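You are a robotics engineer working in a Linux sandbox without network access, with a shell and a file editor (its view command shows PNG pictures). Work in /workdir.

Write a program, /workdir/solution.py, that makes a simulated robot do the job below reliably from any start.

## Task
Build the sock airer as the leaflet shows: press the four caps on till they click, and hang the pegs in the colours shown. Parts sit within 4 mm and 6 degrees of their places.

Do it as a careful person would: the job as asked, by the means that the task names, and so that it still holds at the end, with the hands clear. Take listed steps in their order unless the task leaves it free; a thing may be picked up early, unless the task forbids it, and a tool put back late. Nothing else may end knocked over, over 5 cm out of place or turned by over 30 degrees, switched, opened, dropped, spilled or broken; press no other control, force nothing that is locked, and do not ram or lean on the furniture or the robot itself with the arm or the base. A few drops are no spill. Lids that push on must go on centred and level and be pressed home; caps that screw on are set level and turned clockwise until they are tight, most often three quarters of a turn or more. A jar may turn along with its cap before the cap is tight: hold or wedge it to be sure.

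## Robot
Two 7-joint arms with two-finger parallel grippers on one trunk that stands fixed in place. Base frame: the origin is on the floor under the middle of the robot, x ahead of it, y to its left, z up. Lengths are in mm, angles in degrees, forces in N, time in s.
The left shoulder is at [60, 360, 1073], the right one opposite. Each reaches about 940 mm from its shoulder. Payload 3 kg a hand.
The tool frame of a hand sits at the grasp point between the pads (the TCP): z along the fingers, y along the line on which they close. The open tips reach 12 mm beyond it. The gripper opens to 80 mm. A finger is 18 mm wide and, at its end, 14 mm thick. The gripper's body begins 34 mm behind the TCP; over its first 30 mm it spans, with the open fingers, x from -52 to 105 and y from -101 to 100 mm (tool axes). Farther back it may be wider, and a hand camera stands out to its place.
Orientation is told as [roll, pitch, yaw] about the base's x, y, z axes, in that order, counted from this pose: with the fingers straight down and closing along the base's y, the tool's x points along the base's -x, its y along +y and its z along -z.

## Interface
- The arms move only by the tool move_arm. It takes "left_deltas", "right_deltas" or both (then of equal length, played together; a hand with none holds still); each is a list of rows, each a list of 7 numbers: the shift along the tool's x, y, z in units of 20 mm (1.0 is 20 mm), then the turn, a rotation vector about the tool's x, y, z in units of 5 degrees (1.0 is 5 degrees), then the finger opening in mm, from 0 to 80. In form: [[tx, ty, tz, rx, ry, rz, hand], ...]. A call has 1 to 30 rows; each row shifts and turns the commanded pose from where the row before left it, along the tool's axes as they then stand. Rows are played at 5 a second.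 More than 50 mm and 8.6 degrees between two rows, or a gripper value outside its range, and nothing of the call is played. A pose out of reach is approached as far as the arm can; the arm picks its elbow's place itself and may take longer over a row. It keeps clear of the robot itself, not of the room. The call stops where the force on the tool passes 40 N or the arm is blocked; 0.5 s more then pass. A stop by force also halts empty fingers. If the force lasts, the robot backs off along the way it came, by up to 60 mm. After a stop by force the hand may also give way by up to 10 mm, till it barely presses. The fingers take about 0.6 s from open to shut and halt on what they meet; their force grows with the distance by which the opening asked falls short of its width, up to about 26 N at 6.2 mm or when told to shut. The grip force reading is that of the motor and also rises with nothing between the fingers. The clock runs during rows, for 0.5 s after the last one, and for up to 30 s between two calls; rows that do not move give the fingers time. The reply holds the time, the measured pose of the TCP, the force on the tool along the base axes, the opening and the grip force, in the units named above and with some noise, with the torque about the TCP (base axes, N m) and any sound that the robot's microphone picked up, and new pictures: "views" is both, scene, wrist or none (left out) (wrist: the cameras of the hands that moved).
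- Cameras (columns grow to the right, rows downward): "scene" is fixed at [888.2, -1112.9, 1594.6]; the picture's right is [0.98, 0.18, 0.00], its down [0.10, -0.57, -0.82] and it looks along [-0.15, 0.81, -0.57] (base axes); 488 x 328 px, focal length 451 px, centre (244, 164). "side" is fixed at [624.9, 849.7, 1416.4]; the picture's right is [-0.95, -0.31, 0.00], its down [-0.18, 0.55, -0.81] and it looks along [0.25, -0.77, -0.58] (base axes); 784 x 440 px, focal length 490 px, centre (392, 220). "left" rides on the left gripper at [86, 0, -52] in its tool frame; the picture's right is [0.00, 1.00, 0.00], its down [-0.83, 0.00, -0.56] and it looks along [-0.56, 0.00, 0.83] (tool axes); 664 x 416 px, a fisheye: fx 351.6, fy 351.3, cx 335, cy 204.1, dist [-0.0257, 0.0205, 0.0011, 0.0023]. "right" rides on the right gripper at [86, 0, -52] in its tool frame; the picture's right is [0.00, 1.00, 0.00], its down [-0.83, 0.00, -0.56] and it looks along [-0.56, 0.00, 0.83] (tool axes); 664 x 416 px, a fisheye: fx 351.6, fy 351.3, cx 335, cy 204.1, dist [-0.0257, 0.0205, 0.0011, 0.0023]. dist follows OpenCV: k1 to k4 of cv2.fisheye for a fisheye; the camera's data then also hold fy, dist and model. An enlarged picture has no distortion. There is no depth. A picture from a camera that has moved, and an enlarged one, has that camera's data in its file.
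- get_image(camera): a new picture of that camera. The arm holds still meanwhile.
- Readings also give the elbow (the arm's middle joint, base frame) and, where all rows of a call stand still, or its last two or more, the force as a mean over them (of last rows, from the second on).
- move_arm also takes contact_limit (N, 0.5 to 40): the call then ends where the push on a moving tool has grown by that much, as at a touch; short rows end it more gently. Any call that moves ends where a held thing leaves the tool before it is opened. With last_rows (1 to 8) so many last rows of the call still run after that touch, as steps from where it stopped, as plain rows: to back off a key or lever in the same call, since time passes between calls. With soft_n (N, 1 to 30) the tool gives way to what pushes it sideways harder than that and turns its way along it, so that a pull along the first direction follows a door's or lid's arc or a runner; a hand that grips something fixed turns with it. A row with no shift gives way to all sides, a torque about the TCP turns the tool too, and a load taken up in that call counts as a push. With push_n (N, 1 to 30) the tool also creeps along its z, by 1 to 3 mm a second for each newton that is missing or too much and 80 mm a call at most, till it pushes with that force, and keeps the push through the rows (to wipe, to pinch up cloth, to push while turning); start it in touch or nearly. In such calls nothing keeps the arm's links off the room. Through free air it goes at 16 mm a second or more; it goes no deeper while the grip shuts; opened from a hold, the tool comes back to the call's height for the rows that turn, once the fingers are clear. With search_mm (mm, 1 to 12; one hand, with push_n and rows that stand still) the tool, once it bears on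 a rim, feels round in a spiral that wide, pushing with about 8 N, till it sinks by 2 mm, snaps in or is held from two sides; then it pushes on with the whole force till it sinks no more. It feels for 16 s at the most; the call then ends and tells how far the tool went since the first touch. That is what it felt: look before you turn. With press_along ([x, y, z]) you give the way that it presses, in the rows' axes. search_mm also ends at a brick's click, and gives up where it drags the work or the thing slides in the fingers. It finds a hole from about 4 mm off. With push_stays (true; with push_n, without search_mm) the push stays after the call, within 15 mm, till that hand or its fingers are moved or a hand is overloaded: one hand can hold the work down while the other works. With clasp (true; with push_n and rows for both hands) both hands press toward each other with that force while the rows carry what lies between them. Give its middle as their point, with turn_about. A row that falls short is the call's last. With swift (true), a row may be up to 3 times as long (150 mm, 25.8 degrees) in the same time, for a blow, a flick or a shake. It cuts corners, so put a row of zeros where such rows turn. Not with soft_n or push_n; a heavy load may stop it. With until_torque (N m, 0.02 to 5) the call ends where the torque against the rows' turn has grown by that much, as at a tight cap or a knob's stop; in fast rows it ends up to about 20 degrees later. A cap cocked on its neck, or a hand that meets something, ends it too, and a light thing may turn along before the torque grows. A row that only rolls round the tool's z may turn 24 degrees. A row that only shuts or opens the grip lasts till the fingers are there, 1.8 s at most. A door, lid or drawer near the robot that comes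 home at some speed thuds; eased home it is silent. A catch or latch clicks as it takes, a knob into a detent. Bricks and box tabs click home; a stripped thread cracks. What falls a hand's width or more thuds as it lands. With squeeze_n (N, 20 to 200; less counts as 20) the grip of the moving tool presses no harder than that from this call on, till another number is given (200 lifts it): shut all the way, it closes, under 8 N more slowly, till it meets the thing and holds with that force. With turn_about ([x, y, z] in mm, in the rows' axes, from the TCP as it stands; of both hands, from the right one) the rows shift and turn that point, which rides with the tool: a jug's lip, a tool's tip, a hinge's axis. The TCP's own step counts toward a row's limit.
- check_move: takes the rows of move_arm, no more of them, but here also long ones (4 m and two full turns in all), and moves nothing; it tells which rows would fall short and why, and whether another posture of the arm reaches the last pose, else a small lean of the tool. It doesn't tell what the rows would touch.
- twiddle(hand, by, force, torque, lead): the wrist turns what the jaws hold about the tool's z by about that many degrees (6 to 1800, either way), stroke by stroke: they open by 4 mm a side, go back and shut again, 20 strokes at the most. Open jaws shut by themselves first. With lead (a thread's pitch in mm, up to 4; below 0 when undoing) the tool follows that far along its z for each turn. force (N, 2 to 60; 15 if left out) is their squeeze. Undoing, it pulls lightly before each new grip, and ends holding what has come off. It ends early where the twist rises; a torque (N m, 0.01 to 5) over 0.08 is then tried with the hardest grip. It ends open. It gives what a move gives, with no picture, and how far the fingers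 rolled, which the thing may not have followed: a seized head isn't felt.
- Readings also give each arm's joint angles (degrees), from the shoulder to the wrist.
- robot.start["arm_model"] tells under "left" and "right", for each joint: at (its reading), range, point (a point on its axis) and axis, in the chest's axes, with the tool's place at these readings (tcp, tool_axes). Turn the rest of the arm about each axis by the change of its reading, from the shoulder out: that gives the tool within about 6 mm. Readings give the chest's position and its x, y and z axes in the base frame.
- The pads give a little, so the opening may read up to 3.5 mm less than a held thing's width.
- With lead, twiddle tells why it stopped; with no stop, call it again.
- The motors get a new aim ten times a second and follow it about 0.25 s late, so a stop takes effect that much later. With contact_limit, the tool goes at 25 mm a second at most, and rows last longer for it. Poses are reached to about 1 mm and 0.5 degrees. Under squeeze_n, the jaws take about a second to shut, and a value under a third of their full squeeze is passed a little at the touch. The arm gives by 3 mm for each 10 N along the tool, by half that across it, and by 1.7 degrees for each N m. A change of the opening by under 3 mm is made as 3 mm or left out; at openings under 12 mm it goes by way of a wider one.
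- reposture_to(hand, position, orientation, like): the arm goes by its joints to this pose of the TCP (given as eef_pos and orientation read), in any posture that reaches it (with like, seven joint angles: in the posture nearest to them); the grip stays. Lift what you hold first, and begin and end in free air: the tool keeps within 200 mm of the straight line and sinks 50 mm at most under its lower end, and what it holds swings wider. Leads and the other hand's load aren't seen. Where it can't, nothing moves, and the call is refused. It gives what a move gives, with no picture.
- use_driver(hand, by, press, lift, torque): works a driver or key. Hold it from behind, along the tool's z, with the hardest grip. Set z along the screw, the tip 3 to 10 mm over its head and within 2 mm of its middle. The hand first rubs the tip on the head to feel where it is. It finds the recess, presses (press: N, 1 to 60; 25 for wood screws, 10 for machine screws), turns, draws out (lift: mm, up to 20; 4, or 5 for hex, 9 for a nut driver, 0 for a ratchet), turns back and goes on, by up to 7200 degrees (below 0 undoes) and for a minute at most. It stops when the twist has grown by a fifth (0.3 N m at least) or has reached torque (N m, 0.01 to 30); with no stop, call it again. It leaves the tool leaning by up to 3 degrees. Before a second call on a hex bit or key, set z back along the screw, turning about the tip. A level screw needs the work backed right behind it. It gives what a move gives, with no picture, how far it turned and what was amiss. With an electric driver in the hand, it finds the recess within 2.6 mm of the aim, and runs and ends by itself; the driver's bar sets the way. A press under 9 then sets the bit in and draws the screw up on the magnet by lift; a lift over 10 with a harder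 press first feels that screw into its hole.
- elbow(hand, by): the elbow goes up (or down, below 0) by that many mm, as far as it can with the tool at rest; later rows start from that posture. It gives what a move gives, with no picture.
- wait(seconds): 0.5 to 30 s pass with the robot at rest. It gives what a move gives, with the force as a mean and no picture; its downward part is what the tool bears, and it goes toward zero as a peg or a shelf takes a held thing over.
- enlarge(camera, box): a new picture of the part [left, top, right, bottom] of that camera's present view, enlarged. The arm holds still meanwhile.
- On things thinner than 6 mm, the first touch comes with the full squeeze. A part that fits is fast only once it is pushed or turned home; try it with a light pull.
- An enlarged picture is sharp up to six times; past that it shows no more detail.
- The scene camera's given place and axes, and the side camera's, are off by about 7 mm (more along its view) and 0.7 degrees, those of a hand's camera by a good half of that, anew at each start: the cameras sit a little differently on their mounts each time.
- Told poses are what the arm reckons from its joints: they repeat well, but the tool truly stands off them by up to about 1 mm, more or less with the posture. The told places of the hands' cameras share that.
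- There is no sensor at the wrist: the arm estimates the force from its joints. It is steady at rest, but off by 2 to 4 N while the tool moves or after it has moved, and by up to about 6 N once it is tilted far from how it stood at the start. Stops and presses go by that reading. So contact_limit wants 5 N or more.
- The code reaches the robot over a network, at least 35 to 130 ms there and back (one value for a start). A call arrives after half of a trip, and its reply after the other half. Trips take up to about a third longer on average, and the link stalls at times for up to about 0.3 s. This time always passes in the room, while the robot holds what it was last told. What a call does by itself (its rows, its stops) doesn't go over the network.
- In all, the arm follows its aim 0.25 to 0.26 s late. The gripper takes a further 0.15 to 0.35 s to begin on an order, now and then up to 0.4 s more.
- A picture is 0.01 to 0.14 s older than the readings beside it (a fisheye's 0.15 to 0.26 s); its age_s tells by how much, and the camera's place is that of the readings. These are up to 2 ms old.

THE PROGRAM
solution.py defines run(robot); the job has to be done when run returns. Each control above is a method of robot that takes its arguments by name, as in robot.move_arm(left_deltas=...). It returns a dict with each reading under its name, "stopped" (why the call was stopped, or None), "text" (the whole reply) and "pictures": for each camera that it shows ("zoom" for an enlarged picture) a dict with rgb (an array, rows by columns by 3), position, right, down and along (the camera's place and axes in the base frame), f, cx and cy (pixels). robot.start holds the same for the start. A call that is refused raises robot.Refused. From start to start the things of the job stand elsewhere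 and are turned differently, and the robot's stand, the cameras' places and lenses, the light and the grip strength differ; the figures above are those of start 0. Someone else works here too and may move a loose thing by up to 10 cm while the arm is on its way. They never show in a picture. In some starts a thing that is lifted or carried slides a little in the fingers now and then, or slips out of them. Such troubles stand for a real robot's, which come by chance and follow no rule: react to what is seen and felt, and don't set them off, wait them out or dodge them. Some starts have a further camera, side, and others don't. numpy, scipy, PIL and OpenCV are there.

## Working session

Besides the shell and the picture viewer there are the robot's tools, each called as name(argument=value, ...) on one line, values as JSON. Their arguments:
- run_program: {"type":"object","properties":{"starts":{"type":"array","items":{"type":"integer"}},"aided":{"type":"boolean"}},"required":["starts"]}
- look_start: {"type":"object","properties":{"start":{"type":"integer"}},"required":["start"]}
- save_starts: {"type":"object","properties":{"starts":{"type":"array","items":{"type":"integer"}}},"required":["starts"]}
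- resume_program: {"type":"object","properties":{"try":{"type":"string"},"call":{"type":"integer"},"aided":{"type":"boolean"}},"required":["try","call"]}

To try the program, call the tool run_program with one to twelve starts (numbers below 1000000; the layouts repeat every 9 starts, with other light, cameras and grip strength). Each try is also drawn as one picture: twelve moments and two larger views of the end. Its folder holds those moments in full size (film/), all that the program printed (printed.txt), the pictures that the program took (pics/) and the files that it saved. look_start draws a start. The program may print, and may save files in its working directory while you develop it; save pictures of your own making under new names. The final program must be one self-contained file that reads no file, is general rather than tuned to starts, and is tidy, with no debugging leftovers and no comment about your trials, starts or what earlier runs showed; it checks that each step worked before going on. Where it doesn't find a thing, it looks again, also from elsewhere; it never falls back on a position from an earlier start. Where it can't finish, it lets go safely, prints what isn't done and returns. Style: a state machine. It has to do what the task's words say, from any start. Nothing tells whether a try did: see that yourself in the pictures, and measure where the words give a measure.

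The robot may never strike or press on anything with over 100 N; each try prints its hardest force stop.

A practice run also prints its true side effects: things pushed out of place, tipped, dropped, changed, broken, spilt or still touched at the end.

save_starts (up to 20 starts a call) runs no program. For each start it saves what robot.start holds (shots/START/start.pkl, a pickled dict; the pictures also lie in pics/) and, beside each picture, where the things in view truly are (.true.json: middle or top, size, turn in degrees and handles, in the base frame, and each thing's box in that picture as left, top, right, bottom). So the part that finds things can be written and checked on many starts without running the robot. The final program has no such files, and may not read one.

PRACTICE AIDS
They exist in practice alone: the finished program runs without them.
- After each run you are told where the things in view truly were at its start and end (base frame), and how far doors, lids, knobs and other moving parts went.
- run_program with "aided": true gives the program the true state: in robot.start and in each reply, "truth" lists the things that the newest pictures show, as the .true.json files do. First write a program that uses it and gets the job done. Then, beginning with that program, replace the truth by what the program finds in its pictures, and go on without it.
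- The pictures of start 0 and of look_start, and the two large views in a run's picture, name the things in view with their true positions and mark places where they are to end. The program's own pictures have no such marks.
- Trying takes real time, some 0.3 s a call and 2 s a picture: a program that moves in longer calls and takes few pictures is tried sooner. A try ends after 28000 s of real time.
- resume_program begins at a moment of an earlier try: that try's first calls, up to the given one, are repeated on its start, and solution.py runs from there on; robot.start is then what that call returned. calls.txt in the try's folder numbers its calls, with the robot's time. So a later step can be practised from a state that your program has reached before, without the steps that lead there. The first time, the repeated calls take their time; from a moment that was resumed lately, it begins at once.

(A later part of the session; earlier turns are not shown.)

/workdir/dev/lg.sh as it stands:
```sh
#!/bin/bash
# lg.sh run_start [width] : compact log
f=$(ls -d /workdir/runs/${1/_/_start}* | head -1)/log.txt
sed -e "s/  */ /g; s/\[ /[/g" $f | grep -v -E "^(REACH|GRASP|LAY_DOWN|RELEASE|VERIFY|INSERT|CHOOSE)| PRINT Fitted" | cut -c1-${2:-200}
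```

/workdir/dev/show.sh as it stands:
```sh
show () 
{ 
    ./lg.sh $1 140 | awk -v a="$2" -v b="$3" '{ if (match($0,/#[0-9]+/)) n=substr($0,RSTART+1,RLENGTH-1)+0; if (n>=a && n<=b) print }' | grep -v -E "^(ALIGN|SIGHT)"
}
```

run_program(starts=[300,301,302,303,304,305,306,307,308,309,310,311], aided=true)

```text
start 300: the program ran to its end; ended at 1311 s after 720 calls; force stops 0; side effects: none; picture: runs/030_start300/film.png
truly, at the start (base frame, mm): teal airer base middle [829.0, -2.0, 758.0], turned -85.0 degrees; white airer leg middle [825.0, 223.0, 748.0], turned -93.0 degrees; white airer leg middle [830.0, 260.0, 748.0], turned -90.0 degrees; white airer leg middle [829.0, 313.0, 748.0], turned -89.0 degrees; white airer leg middle [816.0, 370.0, 748.0], turned -94.0 degrees; grey end rail middle [626.0, 325.0, 746.0], turned 1.0 degrees; wooden peg bar middle [635.0, 42.0, 746.0], turned -89.0 degrees; grey end rail middle [668.0, 307.0, 746.0], turned 1.0 degrees; wooden peg bar middle [688.0, -51.0, 746.0], turned -89.0 degrees; red dolly peg middle [846.0, -319.0, 786.0], turned -61.0 degrees; red dolly peg middle [825.0, -381.0, 786.0], turned -61.0 degrees; yellow dolly peg middle [783.0, -302.0, 786.0], turned -61.0 degrees; yellow dolly peg middle [889.0, -398.0, 786.0], turned -61.0 degrees; purple dolly peg middle [847.0, -421.0, 786.0], turned -61.0 degrees; purple dolly peg middle [825.0, -279.0, 786.0], turned -61.0 degrees; blue dolly peg middle [868.0, -358.0, 786.0], turned -61.0 degrees
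truly, at the end (base frame, mm): teal airer base middle [685.0, 0.0, 758.0], turned -90.0 degrees; white airer leg middle [613.0, 128.0, 852.0], turned 180.0 degrees; white airer leg middle [758.0, 128.0, 852.0], turned -180.0 degrees; white airer leg middle [758.0, -128.0, 852.0], turned -90.0 degrees; white airer leg middle [612.0, -128.0, 852.0], turned -180.0 degrees; grey end rail middle [685.0, -128.0, 926.0], turned -90.0 degrees; wooden peg bar middle [613.0, 0.0, 938.0], turned -90.0 degrees; grey end rail middle [686.0, 128.0, 926.0], turned -90.0 degrees; wooden peg bar middle [759.0, 0.0, 938.0], turned -90.0 degrees; red dolly peg middle [614.0, 75.0, 917.0], turned -47.0 degrees; red dolly peg middle [613.0, 25.0, 917.0], turned 150.0 degrees; yellow dolly peg middle [612.0, -25.0, 917.0], turned -16.0 degrees; yellow dolly peg middle [613.0, -75.0, 917.0], turned -77.0 degrees; purple dolly peg middle [758.0, 75.0, 917.0], turned -1.0 degrees; purple dolly peg middle [759.0, 25.0, 917.0], turned -31.0 degrees; blue dolly peg middle [759.0, -75.0, 917.0], turned -61.0 degrees
#299 Setback in ALIGN: the cap has slipped from the right hand
#313 Setback in REACH: the cap is not where it was
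#421 Setback in ALIGN: the near bar is not where it was
#477 Setback in REACH: the peg is not where it was
#550 Setback in ALIGN: the peg has slipped from the right hand
#574 Setback in GRASP: the right arm did not arrive: stopped in row 1 (right hand): the arm was blocked (forearm on something outside); the commanded pose is now the measured one
#596 Setback in GRASP: the right arm did not arrive: stopped in row 1 (right hand): the arm was blocked (forearm on something outside); the commanded pose is now the measured one
The airer is built.

start 301: the program ran to its end; ended at 974 s after 577 calls; force stops 0; side effects: none; picture: runs/030_start301/film.png
truly, at the start (base frame, mm): teal airer base middle [848.0, 2.0, 758.0], turned -74.0 degrees; white airer leg middle [851.0, 218.0, 748.0], turned -96.0 degrees; white airer leg middle [849.0, 262.0, 748.0], turned -90.0 degrees; white airer leg middle [849.0, 296.0, 748.0], turned -90.0 degrees; white airer leg middle [857.0, 366.0, 748.0], turned -76.0 degrees; grey end rail middle [617.0, 312.0, 746.0], turned 12.0 degrees; wooden peg bar middle [627.0, 15.0, 746.0], turned -98.0 degrees; grey end rail middle [687.0, 285.0, 746.0], turned 9.0 degrees; wooden peg bar middle [687.0, 0.0, 746.0], turned -90.0 degrees; red dolly peg middle [824.0, -250.0, 786.0], turned -88.0 degrees; red dolly peg middle [778.0, -297.0, 786.0], turned -88.0 degrees; yellow dolly peg middle [774.0, -207.0, 786.0], turned -88.0 degrees; yellow dolly peg middle [828.0, -340.0, 786.0], turned -88.0 degrees; purple dolly peg middle [780.0, -342.0, 786.0], turned -88.0 degrees; purple dolly peg middle [822.0, -205.0, 786.0], turned -88.0 degrees; blue dolly peg middle [826.0, -295.0, 786.0], turned -88.0 degrees
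truly, at the end (base frame, mm): teal airer base middle [689.0, -4.0, 758.0], turned -90.0 degrees; white airer leg middle [617.0, -132.0, 852.0], turned -179.0 degrees; white airer leg middle [761.0, 125.0, 852.0], turned -179.0 degrees; white airer leg middle [615.0, 124.0, 852.0], turned -180.0 degrees; white airer leg middle [763.0, -131.0, 852.0], turned -89.0 degrees; grey end rail middle [688.0, 125.0, 926.0], turned 90.0 degrees; wooden peg bar middle [617.0, -4.0, 938.0], turned -90.0 degrees; grey end rail middle [690.0, -131.0, 926.0], turned -90.0 degrees; wooden peg bar middle [761.0, -3.0, 938.0], turned -89.0 degrees; red dolly peg middle [616.0, 21.0, 917.0], turned -28.0 degrees; red dolly peg middle [617.0, 72.0, 917.0], turned -26.0 degrees; yellow dolly peg middle [618.0, -78.0, 917.0], turned -42.0 degrees; yellow dolly peg middle [618.0, -28.0, 917.0], turned -87.0 degrees; purple dolly peg middle [760.0, 72.0, 918.0], turned -26.0 degrees; purple dolly peg middle [761.0, 22.0, 918.0], turned -86.0 degrees; blue dolly peg middle [762.0, -28.0, 917.0], turned -57.0 degrees
#153 Setback in ALIGN: the base is not where it was
#198 Setback in LAY_DOWN: the leg has slipped from the left hand
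The airer is built.

start 302: the program ran to its end; ended at 840 s after 540 calls; force stops 0; side effects: none; picture: runs/030_start302/film.png
truly, at the start (base frame, mm): teal airer base middle [846.0, 7.0, 758.0], turned -78.0 degrees; white airer leg middle [816.0, 223.0, 748.0], turned -92.0 degrees; white airer leg middle [851.0, 262.0, 748.0], turned -89.0 degrees; white airer leg middle [832.0, 311.0, 748.0], turned -90.0 degrees; white airer leg middle [862.0, 380.0, 748.0], turned -83.0 degrees; grey end rail middle [624.0, 307.0, 746.0], turned 2.0 degrees; wooden peg bar middle [624.0, -94.0, 746.0], turned -89.0 degrees; grey end rail middle [672.0, 281.0, 746.0], turned 2.0 degrees; wooden peg bar middle [675.0, -75.0, 746.0], turned -91.0 degrees; red dolly peg middle [873.0, -307.0, 786.0], turned -116.0 degrees; red dolly peg middle [810.0, -327.0, 786.0], turned -116.0 degrees; yellow dolly peg middle [849.0, -245.0, 786.0], turned -116.0 degrees; yellow dolly peg middle [834.0, -388.0, 786.0], turned -116.0 degrees; purple dolly peg middle [791.0, -367.0, 786.0], turned -116.0 degrees; purple dolly peg middle [893.0, -266.0, 786.0], turned -116.0 degrees; blue dolly peg middle [854.0, -347.0, 786.0], turned -116.0 degrees
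truly, at the end (base frame, mm): teal airer base middle [690.0, -3.0, 758.0], turned -90.0 degrees; white airer leg middle [762.0, 126.0, 852.0], turned -180.0 degrees; white airer leg middle [616.0, 125.0, 852.0], turned -180.0 degrees; white airer leg middle [764.0, -130.0, 852.0], turned -90.0 degrees; white airer leg middle [618.0, -131.0, 852.0], turned -180.0 degrees; grey end rail middle [691.0, -131.0, 926.0], turned -90.0 degrees; wooden peg bar middle [763.0, -3.0, 938.0], turned -90.0 degrees; grey end rail middle [690.0, 126.0, 926.0], turned -90.0 degrees; wooden peg bar middle [617.0, -2.0, 938.0], turned -90.0 degrees; red dolly peg middle [617.0, 22.0, 917.0], turned -116.0 degrees; red dolly peg middle [617.0, 72.0, 917.0], turned -70.0 degrees; yellow dolly peg middle [617.0, -77.0, 917.0], turned -145.0 degrees; yellow dolly peg middle [618.0, -28.0, 917.0], turned -116.0 degrees; purple dolly peg middle [763.0, 21.0, 917.0], turned -70.0 degrees; purple dolly peg middle [763.0, 72.0, 917.0], turned -85.0 degrees; blue dolly peg middle [763.0, -79.0, 917.0], turned -101.0 degrees
The airer is built.

start 303: the program ran to its end; ended at 1474 s after 757 calls; force stops 1, the hardest at 40 N; side effects: none; picture: runs/030_start303/film.png
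truly, at the start (base frame, mm): teal airer base middle [855.0, -8.0, 758.0], turned -98.0 degrees; white airer leg middle [832.0, 205.0, 748.0], turned -86.0 degrees; white airer leg middle [865.0, 274.0, 748.0], turned -92.0 degrees; white airer leg middle [817.0, 316.0, 748.0], turned -86.0 degrees; white airer leg middle [823.0, 387.0, 748.0], turned -101.0 degrees; grey end rail middle [608.0, 270.0, 746.0], turned 2.0 degrees; wooden peg bar middle [638.0, 21.0, 746.0], turned -93.0 degrees; grey end rail middle [675.0, 301.0, 746.0], turned -2.0 degrees; wooden peg bar middle [693.0, -7.0, 746.0], turned -88.0 degrees; red dolly peg middle [850.0, -312.0, 786.0], turned -109.0 degrees; red dolly peg middle [789.0, -338.0, 786.0], turned -109.0 degrees; yellow dolly peg middle [819.0, -253.0, 786.0], turned -109.0 degrees; yellow dolly peg middle [820.0, -397.0, 786.0], turned -109.0 degrees; purple dolly peg middle [774.0, -381.0, 786.0], turned -109.0 degrees; purple dolly peg middle [865.0, -269.0, 786.0], turned -109.0 degrees; blue dolly peg middle [835.0, -354.0, 786.0], turned -109.0 degrees
truly, at the end (base frame, mm): teal airer base middle [690.0, -3.0, 758.0], turned -89.0 degrees; white airer leg middle [764.0, -130.0, 852.0], turned -89.0 degrees; white airer leg middle [762.0, 126.0, 852.0], turned -179.0 degrees; white airer leg middle [616.0, 124.0, 852.0], turned -179.0 degrees; white airer leg middle [618.0, -132.0, 852.0], turned -179.0 degrees; grey end rail middle [689.0, 124.0, 926.0], turned 91.0 degrees; wooden peg bar middle [763.0, -3.0, 938.0], turned -89.0 degrees; grey end rail middle [691.0, -131.0, 926.0], turned -89.0 degrees; wooden peg bar middle [617.0, -5.0, 938.0], turned -90.0 degrees; red dolly peg middle [617.0, 20.0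, 917.0], turned -117.0 degrees; red dolly peg middle [617.0, 70.0, 917.0], turned -46.0 degrees; yellow dolly peg middle [617.0, -80.0, 917.0], turned -124.0 degrees; yellow dolly peg middle [618.0, -29.0, 917.0], turned -34.0 degrees; purple dolly peg middle [762.0, 22.0, 917.0], turned -28.0 degrees; purple dolly peg middle [762.0, 72.0, 917.0], turned -93.0 degrees; blue dolly peg middle [762.0, -27.0, 917.0], turned -64.0 degrees
#72 Setback in MOVE_BASE: the right arm did not arrive: stopped in row 2 (right hand): the force on the tool passed its limit at 40 N (the readings are from after the stop); the commanded pose is now the measured one
#275 Setback in REACH: the left arm did not arrive: stopped in row 19 (left hand): the arm was blocked (forearm on something outside); the commanded pose is now the measured one
#468 Setback in VERIFY: the purple peg 1 of the far bar is not in its place
#511 Setback in REACH: the peg is not where it was
#707 Setback in INSERT: the peg has slipped from the right hand
The airer is built.

start 304: the program ran to its end; ended at 975 s after 604 calls; force stops 0; side effects: none; picture: runs/030_start304/film.png
truly, at the start (base frame, mm): teal airer base middle [855.0, -2.0, 758.0], turned -81.0 degrees; white airer leg middle [847.0, 195.0, 748.0], turned -87.0 degrees; white airer leg middle [856.0, 264.0, 748.0], turned -97.0 degrees; white airer leg middle [846.0, 313.0, 748.0], turned -87.0 degrees; white airer leg middle [823.0, 387.0, 748.0], turned -83.0 degrees; grey end rail middle [604.0, 259.0, 746.0], turned 4.0 degrees; wooden peg bar middle [617.0, -67.0, 746.0], turned -88.0 degrees; grey end rail middle [667.0, 292.0, 746.0], turned -5.0 degrees; wooden peg bar middle [703.0, 45.0, 746.0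], turned -89.0 degrees; red dolly peg middle [818.0, -323.0, 786.0], turned -91.0 degrees; red dolly peg middle [770.0, -368.0, 786.0], turned -91.0 degrees; yellow dolly peg middle [771.0, -278.0, 786.0], turned -91.0 degrees; yellow dolly peg middle [817.0, -413.0, 786.0], turned -91.0 degrees; purple dolly peg middle [770.0, -413.0, 786.0], turned -91.0 degrees; purple dolly peg middle [819.0, -278.0, 786.0], turned -91.0 degrees; blue dolly peg middle [818.0, -368.0, 786.0], turned -91.0 degrees
truly, at the end (base frame, mm): teal airer base middle [687.0, -2.0, 758.0], turned -90.0 degrees; white airer leg middle [614.0, -130.0, 852.0], turned -180.0 degrees; white airer leg middle [760.0, 126.0, 852.0], turned -180.0 degrees; white airer leg middle [613.0, 126.0, 852.0], turned -180.0 degrees; white airer leg middle [760.0, -130.0, 852.0], turned -90.0 degrees; grey end rail middle [687.0, 126.0, 926.0], turned 90.0 degrees; wooden peg bar middle [761.0, -2.0, 938.0], turned -90.0 degrees; grey end rail middle [687.0, -130.0, 926.0], turned -90.0 degrees; wooden peg bar middle [613.0, -1.0, 938.0], turned -90.0 degrees; red dolly peg middle [612.0, 74.0, 917.0], turned -32.0 degrees; red dolly peg middle [612.0, 24.0, 917.0], turned -30.0 degrees; yellow dolly peg middle [612.0, -25.0, 917.0], turned -48.0 degrees; yellow dolly peg middle [613.0, -77.0, 917.0], turned -102.0 degrees; purple dolly peg middle [761.0, 72.0, 917.0], turned -22.0 degrees; purple dolly peg middle [761.0, 23.0, 918.0], turned -81.0 degrees; blue dolly peg middle [760.0, -27.0, 918.0], turned -45.0 degrees
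#415 Setback in REACH: the peg is not where it was
#451 Setback in REACH: the peg is not where it was
The airer is built.

start 305: the program ran to its end; ended at 835 s after 524 calls; force stops 0; side effects: none; picture: runs/030_start305/film.png
truly, at the start (base frame, mm): teal airer base middle [857.0, 19.0, 758.0], turned -77.0 degrees; white airer leg middle [830.0, 210.0, 748.0], turned -90.0 degrees; white airer leg middle [814.0, 272.0, 748.0], turned -89.0 degrees; white airer leg middle [821.0, 322.0, 748.0], turned -93.0 degrees; white airer leg middle [822.0, 394.0, 748.0], turned -85.0 degrees; grey end rail middle [624.0, 257.0, 746.0], turned -2.0 degrees; wooden peg bar middle [633.0, -105.0, 746.0], turned -89.0 degrees; grey end rail middle [667.0, 275.0, 746.0], turned -2.0 degrees; wooden peg bar middle [681.0, -27.0, 746.0], turned -88.0 degrees; red dolly peg middle [833.0, -236.0, 786.0], turned -83.0 degrees; red dolly peg middle [791.0, -286.0, 786.0], turned -83.0 degrees; yellow dolly peg middle [780.0, -197.0, 786.0], turned -83.0 degrees; yellow dolly peg middle [844.0, -325.0, 786.0], turned -83.0 degrees; purple dolly peg middle [797.0, -331.0, 786.0], turned -83.0 degrees; purple dolly peg middle [828.0, -191.0, 786.0], turned -83.0 degrees; blue dolly peg middle [839.0, -281.0, 786.0], turned -83.0 degrees
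truly, at the end (base frame, mm): teal airer base middle [687.0, 2.0, 758.0], turned -90.0 degrees; white airer leg middle [614.0, 130.0, 852.0], turned -180.0 degrees; white airer leg middle [761.0, 131.0, 852.0], turned 180.0 degrees; white airer leg middle [614.0, -126.0, 852.0], turned 180.0 degrees; white airer leg middle [760.0, -125.0, 852.0], turned -90.0 degrees; grey end rail middle [688.0, 131.0, 926.0], turned -90.0 degrees; wooden peg bar middle [760.0, 3.0, 938.0], turned -90.0 degrees; grey end rail middle [687.0, -126.0, 926.0], turned -90.0 degrees; wooden peg bar middle [614.0, 2.0, 938.0], turned -90.0 degrees; red dolly peg middle [613.0, 26.0, 917.0], turned -83.0 degrees; red dolly peg middle [613.0, 76.0, 917.0], turned -24.0 degrees; yellow dolly peg middle [614.0, -74.0, 917.0], turned -37.0 degrees; yellow dolly peg middle [614.0, -24.0, 917.0], turned -66.0 degrees; purple dolly peg middle [760.0, 77.0, 918.0], turned -21.0 degrees; purple dolly peg middle [760.0, 27.0, 918.0], turned -83.0 degrees; blue dolly peg middle [760.0, -22.0, 918.0], turned -53.0 degrees
The airer is built.

start 306: the program ran to its end; ended at 1754 s after 764 calls; force stops 0; side effects: none; picture: runs/030_start306/film.png
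truly, at the start (base frame, mm): teal airer base middle [836.0, 13.0, 758.0], turned -97.0 degrees; white airer leg middle [852.0, 216.0, 748.0], turned -84.0 degrees; white airer leg middle [830.0, 269.0, 748.0], turned -87.0 degrees; white airer leg middle [830.0, 310.0, 748.0], turned -90.0 degrees; white airer leg middle [849.0, 354.0, 748.0], turned -84.0 degrees; grey end rail middle [624.0, 291.0, 746.0], turned 3.0 degrees; wooden peg bar middle [619.0, -12.0, 746.0], turned -88.0 degrees; grey end rail middle [682.0, 244.0, 746.0], turned -7.0 degrees; wooden peg bar middle [681.0, -43.0, 746.0], turned -86.0 degrees; red dolly peg middle [826.0, -248.0, 786.0], turned -76.0 degrees; red dolly peg middle [790.0, -303.0, 786.0], turned -76.0 degrees; yellow dolly peg middle [769.0, -216.0, 786.0], turned -76.0 degrees; yellow dolly peg middle [848.0, -336.0, 786.0], turned -76.0 degrees; purple dolly peg middle [801.0, -347.0, 786.0], turned -76.0 degrees; purple dolly peg middle [816.0, -205.0, 786.0], turned -76.0 degrees; blue dolly peg middle [837.0, -292.0, 786.0], turned -76.0 degrees
truly, at the end (base frame, mm): teal airer base middle [690.0, 11.0, 758.0], turned -91.0 degrees; white airer leg middle [760.0, -118.0, 852.0], turned 179.0 degrees; white airer leg middle [615.0, -116.0, 852.0], turned 179.0 degrees; white airer leg middle [619.0, 140.0, 852.0], turned 179.0 degrees; white airer leg middle [766.0, 138.0, 852.0], turned 179.0 degrees; grey end rail middle [688.0, -116.0, 926.0], turned -91.0 degrees; wooden peg bar middle [762.0, 10.0, 938.0], turned -91.0 degrees; grey end rail middle [692.0, 138.0, 926.0], turned 89.0 degrees; wooden peg bar middle [617.0, 12.0, 938.0], turned -91.0 degrees; red dolly peg middle [826.0, -248.0, 786.0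], turned -76.0 degrees; red dolly peg middle [790.0, -303.0, 786.0], turned -76.0 degrees; yellow dolly peg middle [769.0, -216.0, 786.0], turned -76.0 degrees; yellow dolly peg middle [848.0, -336.0, 786.0], turned -76.0 degrees; purple dolly peg middle [764.0, 84.0, 917.0], turned -37.0 degrees; purple dolly peg middle [762.0, 34.0, 917.0], turned -77.0 degrees; blue dolly peg middle [761.0, -16.0, 917.0], turned -33.0 degrees
#167 Setback in GRASP: the leg has slipped from the left hand
#255 Setback in ALIGN: the rail has slipped from the left hand
#544 Setback in VERIFY: the blue peg 3 of the far bar is not in its place
#649 Setback in MAKE_ROOM: no hand can fetch the blue peg
#658 Setback in MAKE_ROOM: no hand can fetch the blue peg
#668 Setback in MAKE_ROOM: no hand can fetch the blue peg
#678 Setback in MAKE_ROOM: no hand can fetch the blue peg
#688 Setback in MAKE_ROOM: no hand can fetch the blue peg
#698 Setback in MAKE_ROOM: no hand can fetch the blue peg
#708 Setback in MAKE_ROOM: no hand can fetch the blue peg
#718 Setback in MAKE_ROOM: no hand can fetch the blue peg
#736 Setback in MAKE_ROOM: no hand can fetch the blue peg
#746 Setback in MAKE_ROOM: no hand can fetch the blue peg
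halt make_room no hand can fetch the blue peg
halted at 764

start 307: the program ran to its end; ended at 870 s after 535 calls; force stops 0; side effects: none; picture: runs/030_start307/film.png
truly, at the start (base frame, mm): teal airer base middle [848.0, 16.0, 758.0], turned -102.0 degrees; white airer leg middle [843.0, 221.0, 748.0], turned -87.0 degrees; white airer leg middle [830.0, 260.0, 748.0], turned -90.0 degrees; white airer leg middle [818.0, 305.0, 748.0], turned -86.0 degrees; white airer leg middle [825.0, 387.0, 748.0], turned -95.0 degrees; grey end rail middle [625.0, 284.0, 746.0], turned -2.0 degrees; wooden peg bar middle [640.0, -95.0, 746.0], turned -93.0 degrees; grey end rail middle [678.0, 301.0, 746.0], turned 0.0 degrees; wooden peg bar middle [687.0, 0.0, 746.0], turned -90.0 degrees; red dolly peg middle [875.0, -291.0, 786.0], turned -104.0 degrees; red dolly peg middle [818.0, -323.0, 786.0], turned -104.0 degrees; yellow dolly peg middle [839.0, -236.0, 786.0], turned -104.0 degrees; yellow dolly peg middle [854.0, -378.0, 786.0], turned -104.0 degrees; purple dolly peg middle [807.0, -367.0, 786.0], turned -104.0 degrees; purple dolly peg middle [886.0, -247.0, 786.0], turned -104.0 degrees; blue dolly peg middle [864.0, -335.0, 786.0], turned -104.0 degrees
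truly, at the end (base frame, mm): teal airer base middle [689.0, 8.0, 758.0], turned -90.0 degrees; white airer leg middle [617.0, 137.0, 852.0], turned 180.0 degrees; white airer leg middle [763.0, 135.0, 852.0], turned 180.0 degrees; white airer leg middle [761.0, -121.0, 852.0], turned -90.0 degrees; white airer leg middle [615.0, -119.0, 852.0], turned 180.0 degrees; grey end rail middle [690.0, 136.0, 926.0], turned -91.0 degrees; wooden peg bar middle [616.0, 9.0, 938.0], turned -91.0 degrees; grey end rail middle [688.0, -120.0, 926.0], turned -91.0 degrees; wooden peg bar middle [762.0, 6.0, 938.0], turned -90.0 degrees; red dolly peg middle [617.0, 34.0, 917.0], turned -105.0 degrees; red dolly peg middle [617.0, 85.0, 917.0], turned -42.0 degrees; yellow dolly peg middle [616.0, -65.0, 917.0], turned -120.0 degrees; yellow dolly peg middle [616.0, -15.0, 917.0], turned -105.0 degrees; purple dolly peg middle [762.0, 82.0, 917.0], turned -59.0 degrees; purple dolly peg middle [761.0, 31.0, 917.0], turned -75.0 degrees; blue dolly peg middle [762.0, -69.0, 917.0], turned -105.0 degrees
The airer is built.

start 308: the program ran to its end; ended at 1887 s after 864 calls; force stops 0; side effects: none; picture: runs/030_start308/film.png
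truly, at the start (base frame, mm): teal airer base middle [852.0, -5.0, 758.0], turned -76.0 degrees; white airer leg middle [897.0, 195.0, 748.0], turned -89.0 degrees; white airer leg middle [872.0, 241.0, 748.0], turned -85.0 degrees; white airer leg middle [845.0, 289.0, 748.0], turned -93.0 degrees; white airer leg middle [840.0, 361.0, 748.0], turned -95.0 degrees; grey end rail middle [611.0, 296.0, 746.0], turned 6.0 degrees; wooden peg bar middle [636.0, -65.0, 746.0], turned -88.0 degrees; grey end rail middle [672.0, 313.0, 746.0], turned -7.0 degrees; wooden peg bar middle [688.0, 15.0, 746.0], turned -92.0 degrees; red dolly peg middle [829.0, -309.0, 786.0], turned -88.0 degrees; red dolly peg middle [783.0, -356.0, 786.0], turned -88.0 degrees; yellow dolly peg middle [780.0, -266.0, 786.0], turned -88.0 degrees; yellow dolly peg middle [833.0, -399.0, 786.0], turned -88.0 degrees; purple dolly peg middle [785.0, -401.0, 786.0], turned -88.0 degrees; purple dolly peg middle [827.0, -264.0, 786.0], turned -88.0 degrees; blue dolly peg middle [831.0, -354.0, 786.0], turned -88.0 degrees
truly, at the end (base frame, mm): teal airer base middle [688.0, 9.0, 758.0], turned -90.0 degrees; white airer leg middle [614.0, 136.0, 852.0], turned -179.0 degrees; white airer leg middle [760.0, 137.0, 852.0], turned -179.0 degrees; white airer leg middle [616.0, -120.0, 852.0], turned 1.0 degrees; white airer leg middle [762.0, -119.0, 852.0], turned -89.0 degrees; grey end rail middle [687.0, 136.0, 926.0], turned 90.0 degrees; wooden peg bar middle [614.0, 9.0, 938.0], turned -89.0 degrees; grey end rail middle [690.0, -118.0, 926.0], turned -90.0 degrees; wooden peg bar middle [760.0, 9.0, 938.0], turned -89.0 degrees; red dolly peg middle [614.0, 85.0, 918.0],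 turned -43.0 degrees; red dolly peg middle [615.0, 35.0, 918.0], turned 61.0 degrees; yellow dolly peg middle [615.0, -15.0, 918.0], turned -19.0 degrees; yellow dolly peg middle [615.0, -65.0, 918.0], turned 1.0 degrees; purple dolly peg middle [759.0, 83.0, 918.0], turned -24.0 degrees; purple dolly peg middle [759.0, 33.0, 918.0], turned -74.0 degrees; blue dolly peg middle [762.0, -67.0, 917.0], turned -139.0 degrees
#126 Setback in ALIGN: the leg has slipped from the left hand
#491 Setback in ALIGN: the right arm did not arrive: out of reach
#492 Setback in LAY_DOWN: the right arm did not arrive: out of reach
#511 Setback in MOVE_BASE: there is no clear way for the right arm
The airer is built.

start 309: the program ran to its end; ended at 864 s after 533 calls; force stops 0; side effects: none; picture: runs/030_start309/film.png
truly, at the start (base frame, mm): teal airer base middle [829.0, -2.0, 758.0], turned -85.0 degrees; white airer leg middle [825.0, 223.0, 748.0], turned -93.0 degrees; white airer leg middle [830.0, 260.0, 748.0], turned -90.0 degrees; white airer leg middle [829.0, 313.0, 748.0], turned -88.0 degrees; white airer leg middle [816.0, 371.0, 748.0], turned -94.0 degrees; grey end rail middle [626.0, 325.0, 746.0], turned 1.0 degrees; wooden peg bar middle [635.0, 42.0, 746.0], turned -89.0 degrees; grey end rail middle [667.0, 307.0, 746.0], turned 1.0 degrees; wooden peg bar middle [688.0, -51.0, 746.0], turned -89.0 degrees; red dolly peg middle [846.0, -318.0, 786.0], turned -61.0 degrees; red dolly peg middle [826.0, -381.0, 786.0], turned -61.0 degrees; yellow dolly peg middle [783.0, -302.0, 786.0], turned -61.0 degrees; yellow dolly peg middle [889.0, -397.0, 786.0], turned -61.0 degrees; purple dolly peg middle [847.0, -420.0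, 786.0], turned -61.0 degrees; purple dolly peg middle [825.0, -279.0, 786.0], turned -61.0 degrees; blue dolly peg middle [868.0, -358.0, 786.0], turned -61.0 degrees
truly, at the end (base frame, mm): teal airer base middle [687.0, 0.0, 758.0], turned -90.0 degrees; white airer leg middle [615.0, 128.0, 852.0], turned -180.0 degrees; white airer leg middle [760.0, 128.0, 852.0], turned 180.0 degrees; white airer leg middle [760.0, -129.0, 852.0], turned -90.0 degrees; white airer leg middle [614.0, -128.0, 852.0], turned 180.0 degrees; grey end rail middle [687.0, -129.0, 926.0], turned -90.0 degrees; wooden peg bar middle [615.0, 0.0, 938.0], turned -90.0 degrees; grey end rail middle [687.0, 127.0, 926.0], turned -90.0 degrees; wooden peg bar middle [760.0, -1.0, 938.0], turned -90.0 degrees; red dolly peg middle [615.0, 24.0, 917.0], turned -61.0 degrees; red dolly peg middle [615.0, 75.0, 917.0], turned -2.0 degrees; yellow dolly peg middle [615.0, -26.0, 917.0], turned -17.0 degrees; yellow dolly peg middle [615.0, -75.0, 917.0], turned -77.0 degrees; purple dolly peg middle [760.0, 25.0, 917.0], turned -16.0 degrees; purple dolly peg middle [760.0, 75.0, 917.0], turned -17.0 degrees; blue dolly peg middle [759.0, -76.0, 917.0], turned -62.0 degrees
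The airer is built.

start 310: the program ran to its end; ended at 887 s after 555 calls; force stops 0; side effects: none; picture: runs/030_start310/film.png
truly, at the start (base frame, mm): teal airer base middle [848.0, 2.0, 758.0], turned -74.0 degrees; white airer leg middle [851.0, 219.0, 748.0], turned -96.0 degrees; white airer leg middle [849.0, 263.0, 748.0], turned -90.0 degrees; white airer leg middle [849.0, 296.0, 748.0], turned -90.0 degrees; white airer leg middle [857.0, 367.0, 748.0], turned -76.0 degrees; grey end rail middle [617.0, 312.0, 746.0], turned 12.0 degrees; wooden peg bar middle [627.0, 16.0, 746.0], turned -98.0 degrees; grey end rail middle [687.0, 285.0, 746.0], turned 9.0 degrees; wooden peg bar middle [687.0, 0.0, 746.0], turned -90.0 degrees; red dolly peg middle [824.0, -250.0, 786.0], turned -88.0 degrees; red dolly peg middle [778.0, -297.0, 786.0], turned -88.0 degrees; yellow dolly peg middle [774.0, -207.0, 786.0], turned -88.0 degrees; yellow dolly peg middle [828.0, -340.0, 786.0], turned -88.0 degrees; purple dolly peg middle [780.0, -342.0, 786.0], turned -88.0 degrees; purple dolly peg middle [822.0, -205.0, 786.0], turned -88.0 degrees; blue dolly peg middle [826.0, -295.0, 786.0], turned -88.0 degrees
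truly, at the end (base frame, mm): teal airer base middle [685.0, -6.0, 758.0], turned -90.0 degrees; white airer leg middle [613.0, -134.0, 852.0], turned 180.0 degrees; white airer leg middle [612.0, 122.0, 852.0], turned -180.0 degrees; white airer leg middle [758.0, 122.0, 852.0], turned -180.0 degrees; white airer leg middle [758.0, -134.0, 852.0], turned -90.0 degrees; grey end rail middle [685.0, 123.0, 926.0], turned 90.0 degrees; wooden peg bar middle [758.0, -6.0, 938.0], turned -90.0 degrees; grey end rail middle [685.0, -134.0, 926.0], turned -90.0 degrees; wooden peg bar middle [612.0, -5.0, 938.0], turned -90.0 degrees; red dolly peg middle [612.0, 20.0, 917.0], turned -87.0 degrees; red dolly peg middle [612.0, 69.0, 917.0], turned -27.0 degrees; yellow dolly peg middle [612.0, -80.0, 917.0], turned -42.0 degrees; yellow dolly peg middle [613.0, -30.0, 917.0], turned -88.0 degrees; purple dolly peg middle [757.0, 70.0, 917.0], turned -28.0 degrees; purple dolly peg middle [758.0, 19.0, 917.0], turned -87.0 degrees; blue dolly peg middle [758.0, -30.0, 917.0], turned -57.0 degrees
#178 Setback in REACH: the leg is not where it was
The airer is built.

start 311: the program ran to its end; ended at 916 s after 572 calls; force stops 0; side effects: none; picture: runs/030_start311/film.png
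truly, at the start (base frame, mm): teal airer base middle [846.0, 7.0, 758.0], turned -78.0 degrees; white airer leg middle [816.0, 223.0, 748.0], turned -92.0 degrees; white airer leg middle [851.0, 262.0, 748.0], turned -89.0 degrees; white airer leg middle [832.0, 311.0, 748.0], turned -90.0 degrees; white airer leg middle [862.0, 380.0, 748.0], turned -83.0 degrees; grey end rail middle [624.0, 307.0, 746.0], turned 2.0 degrees; wooden peg bar middle [624.0, -94.0, 746.0], turned -89.0 degrees; grey end rail middle [672.0, 281.0, 746.0], turned 2.0 degrees; wooden peg bar middle [675.0, -75.0, 746.0], turned -91.0 degrees; red dolly peg middle [873.0, -307.0, 786.0], turned -116.0 degrees; red dolly peg middle [810.0, -327.0, 786.0], turned -116.0 degrees; yellow dolly peg middle [849.0, -245.0, 786.0], turned -116.0 degrees; yellow dolly peg middle [834.0, -388.0, 786.0], turned -116.0 degrees; purple dolly peg middle [791.0, -367.0, 786.0], turned -116.0 degrees; purple dolly peg middle [893.0, -266.0, 786.0], turned -116.0 degrees; blue dolly peg middle [854.0, -347.0, 786.0], turned -116.0 degrees
truly, at the end (base frame, mm): teal airer base middle [690.0, -1.0, 758.0], turned -90.0 degrees; white airer leg middle [763.0, 126.0, 852.0], turned 180.0 degrees; white airer leg middle [617.0, 127.0, 852.0], turned 180.0 degrees; white airer leg middle [762.0, -130.0, 852.0], turned -90.0 degrees; white airer leg middle [617.0, -129.0, 852.0], turned 180.0 degrees; grey end rail middle [689.0, -129.0, 926.0], turned -91.0 degrees; wooden peg bar middle [618.0, -2.0, 938.0], turned -90.0 degrees; grey end rail middle [690.0, 127.0, 926.0], turned -90.0 degrees; wooden peg bar middle [762.0, -1.0, 938.0], turned -90.0 degrees; red dolly peg middle [618.0, 23.0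, 917.0], turned -115.0 degrees; red dolly peg middle [618.0, 74.0, 917.0], turned -70.0 degrees; yellow dolly peg middle [618.0, -77.0, 918.0], turned -145.0 degrees; yellow dolly peg middle [618.0, -27.0, 918.0], turned -115.0 degrees; purple dolly peg middle [763.0, 24.0, 917.0], turned -71.0 degrees; purple dolly peg middle [763.0, 75.0, 917.0], turned -86.0 degrees; blue dolly peg middle [762.0, -75.0, 917.0], turned -101.0 degrees
The airer is built.
```

```bash
cd /workdir/dev; source show.sh; show 030_306 528 660 | grep -v "^ fit" | head -70
```

```text
 #528 t=915 r 16 [757.7, -17.1, 1026.0] F [0.1, -0.7, 3.5] w 18.4 STOP 
 load #531 peg best 0.97 slid [0. -0.1 -0.3] [-0.3 2.5 -0.1] cpu 0.3
 load #533 peg best 0.86 slid [-0.3 0.1 0.1] [0.1 0.2 0.1] cpu 0.7
 #537 t=925 r 12 [756.1, -17.6, 1025.7] F [-0.1, 0.3, 1.5] w 18.4 STOP 
 #538 t=926 r 12 [756.2, -17.8, 1025.6] F [0.8, -0.7, 3.9] w 18.4 STOP 
 #539 t=932 r 16 [755.8, -17.7, 960.5] F [-0.6, -0.8, 5.3] w 18.4 
 !! #542 teal airer base is at [679.0, 10.0, 758.0] model [686.8 8. 757.9] 
 !! #542 white airer leg is at [604.0, 137.0, 852.0] model [615. 137.4 852. ] 
 !! #542 white airer leg is at [750.0, 139.0, 852.0] model [761. 136.7 852. ] 
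 !! #542 wooden peg bar is at [752.0, 11.0, 938.0] model [760. 6.9 938. ] 
 !! #542 grey end rail is at [677.0, 138.0, 926.0] model [687.8 136.8 926. ] 
 !! #542 wooden peg bar is at [606.0, 9.0, 938.0] model [614.1 9.4 938. ] 
 !! #542 purple dolly peg is at [751.0, 86.0, 917.0] model [760.8 82. 918. ] 
 !! #542 purple dolly peg is at [751.0, 35.0, 917.0] model [761. 32.5 918. ] 
 TROUBLE the blue peg 3 of the far bar is not in its place
 PRINT Setback in VERIFY: the blue peg 3 of the far bar is not in its place
RECOVER #544 t=937
LOOK_ROUND #544 t=937
TAKE_STOCK #553 t=955
 STOCK {'peg': 6} base [678.2 7.7] 1 cpu 6
 FALLEN peg blue [797.2 -13.3 756.7] axis [-95. -10. 31.] askew
LOOK_CLOSER #553 t=955
TAKE_STOCK #560 t=977
 STOCK {'peg': 6} base [677.9 12. ] 1 cpu 8
 FALLEN peg blue [797.8 -13.4 756. ] axis [-95. -9. 31.] askew
RETRIEVE #560 t=977
MAKE_ROOM #560 t=977
 HAUL right [677.9 12. ] 1 -> [688. 143.] 1 cpu 17
MOVE_BASE #560 t=977
 #563 t=1012 r 8.0 [679.7, -116.1, 934.7] F [-0.7, -0.5, 2.4] w 43.9 
 #564 t=1014 r [679.7, -116.2, 934.7] F [-0.9, -0.7, 2.3] w 20.9 
LOOK_ROUND #567 t=1022
TAKE_STOCK #576 t=1035
 STOCK {'peg': 6} base [688.2 134.7] 1 cpu 6
 FALLEN peg blue [799. 93.6 758. ] axis [-75. 57. 33.] askew
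LOOK_CLOSER #576 t=1035
TAKE_STOCK #582 t=1054
 STOCK {'peg': 6} base [687.6 138.7] 1 cpu 8
 FALLEN peg blue [800.7 94.2 754.8] axis [-74. 57. 35.] askew
RETRIEVE #582 t=1054
MAKE_ROOM #582 t=1054
 HAUL left [687.6 138.7] 1 -> [768.8 60. ] -89 cpu 13
MOVE_BASE #582 t=1054
 #585 t=1084 l 8.0 [614.3, 137.5, 941.1] F [0.9, 0.5, 0.0] w 79.8 
LOOK_ROUND #587 t=1094
TAKE_STOCK #597 t=1110
 STOCK {'peg': 6} base [768.3 61. ] -87 cpu 6
 FALLEN peg blue [913.7 -74.7 748.2] axis [-16. -99. 6.] 
BRING_HOME #597 t=1110
RETRIEVE #597 t=1110
MAKE_ROOM #597 t=1110
 HAUL left [768.3 61. ] -87 -> [688.4 137.4] 0 cpu 7
MOVE_BASE #597 t=1110
 #600 t=1136 l 8.0 [764.3, 133.5, 940.5] F [0.6, -0.9, -0.7] w 79.8 
LOOK_ROUND #602 t=1145
TAKE_STOCK #612 t=1161
 STOCK {'peg': 6} base [688.6 137.1] -1 cpu 7
 FALLEN peg blue [913.5 -75.9 748.2] axis [-16. -99. 6.] 
BRING_HOME #612 t=1161
 HAUL left [688.6 137.1] -1 -> [688. 3.] -1 cpu 1
MOVE_BASE #612 t=1161
 #615 t=1176 l 8.0 [690.3, 265.4, 935.7] F [1.8, -0.3, 0.6] w 43.9 
 #616 t=1177 l [690.6, 265.6, 935.1] F [1.1, 0.5, 0.2] w 20.9 
LOOK_ROUND #619 t=1185
TAKE_STOCK #629 t=1202
 STOCK {'peg': 6} base [688.6 9.1] -1 cpu 8
 FALLEN peg blue [913.6 -74.2 748.2] axis [-14. -99. 6.] 
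 PLAN right peg (836,-292) y135 l9 -> blue peg 3 of the far bar (761,-17) y178 l9 m61 o32/32 cpu 1s
 #634 t=1223 r 8.0 [837.0, -291.8, 826.9] F [-0.2, -0.7, 0.0] w 31.7 
 #636 t=1225 r [836.5, -291.6, 827.1] F [0.6, -0.6, 0.2] w 18.6 
```

```bash
cd /workdir/dev; source show.sh; show 030_306 505 545; ls ../runs/030_start306/ | grep -E "v05[1-4]"; cat ov.py | head -40
```

```text
 load #505 peg best 0.88 slid [-1.1 0.4 0.2] [0.2 1.4 -0.1] err [0.1 0.3 -0.6] cpu 0.0
 fit #505 bar 0.79/216 e0.8 moved [0.6 0.5 0. ] [-0. 0. 0.] err [-0.2 -0.5 0. ]
 #510 t=889 r 12 [760.7, 31.7, 960.0] F [-1.0, -0.1, 0.8] w 18.6 
 fit #513 peg 0.92/37 e0.9 moved [-0.1 -0.1 -1.9] [-1.6 0.1 0. ] err [0.9 1.4 -0.9]
 PLAN right peg (779,-260) y150 l9 -> blue peg 3 of the far bar (760,-17) y179 l9 m62 o32/32 cpu 1s
 fit #515 peg_above 0.77/57 e0.9 moved [-0.1 1.3 -0. ] [0.3 -0.2 0. ] 
 #517 t=900 r 8.0 [779.2, -259.1, 827.7] F [1.0, -0.3, 0.7] w 31.5 
 #518 t=901 r [779.3, -259.1, 827.8] F [0.9, -0.4, 0.9] w 18.4 
 load #521 peg best 0.81 slid [1.6 -0.2 -0.4] [-0.2 -3.7 -0. ] cpu 0.7
 fit #521 bar 0.84/361 e0.9 moved [-0.4 -0.3 0. ] [-0. 0. -0.] err [-0.6 0.2 0. ]
 load #523 peg best 0.88 slid [1. -0. -0.6] [0. -1.4 0. ] cpu 0.6
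 fit #523 bar 0.85/348 e0.9 moved [-0.3 -0.2 0. ] [-0. 0. 0.] err [-1. 0. 0.]
 #526 t=912 r 12 [757.6, -17.0, 1026.1] F [0.0, -0.5, 2.0] w 18.4 STOP 
 #527 t=913 r 12 [758.0, -17.4, 1026.0] F [-0.6, 0.4, 4.3] w 18.4 STOP 
 #528 t=915 r 16 [757.7, -17.1, 1026.0] F [0.1, -0.7, 3.5] w 18.4 STOP 
 load #531 peg best 0.97 slid [0. -0.1 -0.3] [-0.3 2.5 -0.1] cpu 0.3
 fit #531 bar 0.84/342 e0.9 moved [0.1 0. 0. ] [0. 0. 0.] err [0.1 0. 0. ]
 load #533 peg best 0.86 slid [-0.3 0.1 0.1] [0.1 0.2 0.1] cpu 0.7
 fit #533 bar 0.84/348 e0.9 moved [-0.1 -0.1 0. ] [-0. 0. 0.] err [0. -0.1 0. ]
 #537 t=925 r 12 [756.1, -17.6, 1025.7] F [-0.1, 0.3, 1.5] w 18.4 STOP 
 #538 t=926 r 12 [756.2, -17.8, 1025.6] F [0.8, -0.7, 3.9] w 18.4 STOP 
 #539 t=932 r 16 [755.8, -17.7, 960.5] F [-0.6, -0.8, 5.3] w 18.4 
 !! #542 teal airer base is at [679.0, 10.0, 758.0] model [686.8 8. 757.9] 
 !! #542 white airer leg is at [604.0, 137.0, 852.0] model [615. 137.4 852. ] 
 !! #542 white airer leg is at [750.0, 139.0, 852.0] model [761. 136.7 852. ] 
 !! #542 wooden peg bar is at [752.0, 11.0, 938.0] model [760. 6.9 938. ] 
 !! #542 grey end rail is at [677.0, 138.0, 926.0] model [687.8 136.8 926. ] 
 !! #542 wooden peg bar is at [606.0, 9.0, 938.0] model [614.1 9.4 938. ] 
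 !! #542 purple dolly peg is at [751.0, 86.0, 917.0] model [760.8 82. 918. ] 
 !! #542 purple dolly peg is at [751.0, 35.0, 917.0] model [761. 32.5 918. ] 
 fit #542 peg 0.00/48 e0.0 moved [-0. -0. 0.] [0. 0. 0.] 
 fit #544 peg 0.14/36 e0.1 moved [0.4 -0.5 -0.6] [0.5 0.4 -0. ] 
 TROUBLE the blue peg 3 of the far bar is not in its place
 PRINT Setback in VERIFY: the blue peg 3 of the far bar is not in its place
RECOVER #544 t=937
LOOK_ROUND #544 t=937
v0513.pkl
v0515.pkl
v0521.pkl
v0523.pkl
v0531.pkl
v0533.pkl
v0542.pkl
v0544.pkl
"""ov.py run cols width n... : overlays of the fits in these pictures"""
exec(open('/workdir/dev/vt.py').read())
import glob
def unpack(d):
    v=object.__new__(View); v.__dict__.update(d); v.rgb=cv2.imdecode(d['rgb'],1).astype(np.float32); return v
def rundir(r): return sorted(glob.glob('/workdir/runs/%s*'%r.replace('_','_start')))[0]
def fits(r):
    out=[]
    with open(rundir(r)+'/fits.pkl','rb') as f:
        while True:
            try: out.append(pickle.load(f))
            except EOFError: return out
def view(r,n): return unpack(pickle.load(open(rundir(r)+'/v%04d.pkl'%n,'rb')))
def truths(r):
    out={}
    with open(rundir(r)+'/truth.pkl','rb') as f:
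        while True:
            try: n,t,T=pickle.load(f); out[n]=T
            except EOFError: return out
def shape_of(f): return SHAPES.get(f['kind'],PEG_ABOVE_BLOCK)
def again(r,f,v=None): return fit_shape([(v or view(r,f['n']),shape_of(f))],f['colour'],f['pose'],f['slack'],f['reach'],f['frame'],f['pivot'],f['blockers'])
def overlay(r,n,k=2):
    v=view(r,n); im=None; best={}
    for f in fits(r):
        if f['n']==n and f['fit'][1]>=best.get(f['kind'],{'fit':(0,-1)})['fit'][1]: best[f['kind']]=f
    for f in best.values(): im=draw(v,shape_of(f),f['fit'][0],im,f['blockers'],k=k)
    im=im[::-1,::-1].copy(); cv2.putText(im,'%d %s '%(n,f['state'])+' '.join('%s %.2f'%(a,f['fit'][1]) for a,f in best.items()),(10,40),0,1.3,(0,255,0),2)
    return im
if __name__=='__main__':
    sheet([overlay(sys.argv[1],int(n)) for n in sys.argv[4:]],int(sys.argv[2]),int(sys.argv[3]))
```

```bash
cd /workdir/dev; python3 ov.py 030_306 3 480 515 521 523 531 533 542; ls -t /workdir/view | head -2
```

```text
a.png
m_right.png
```

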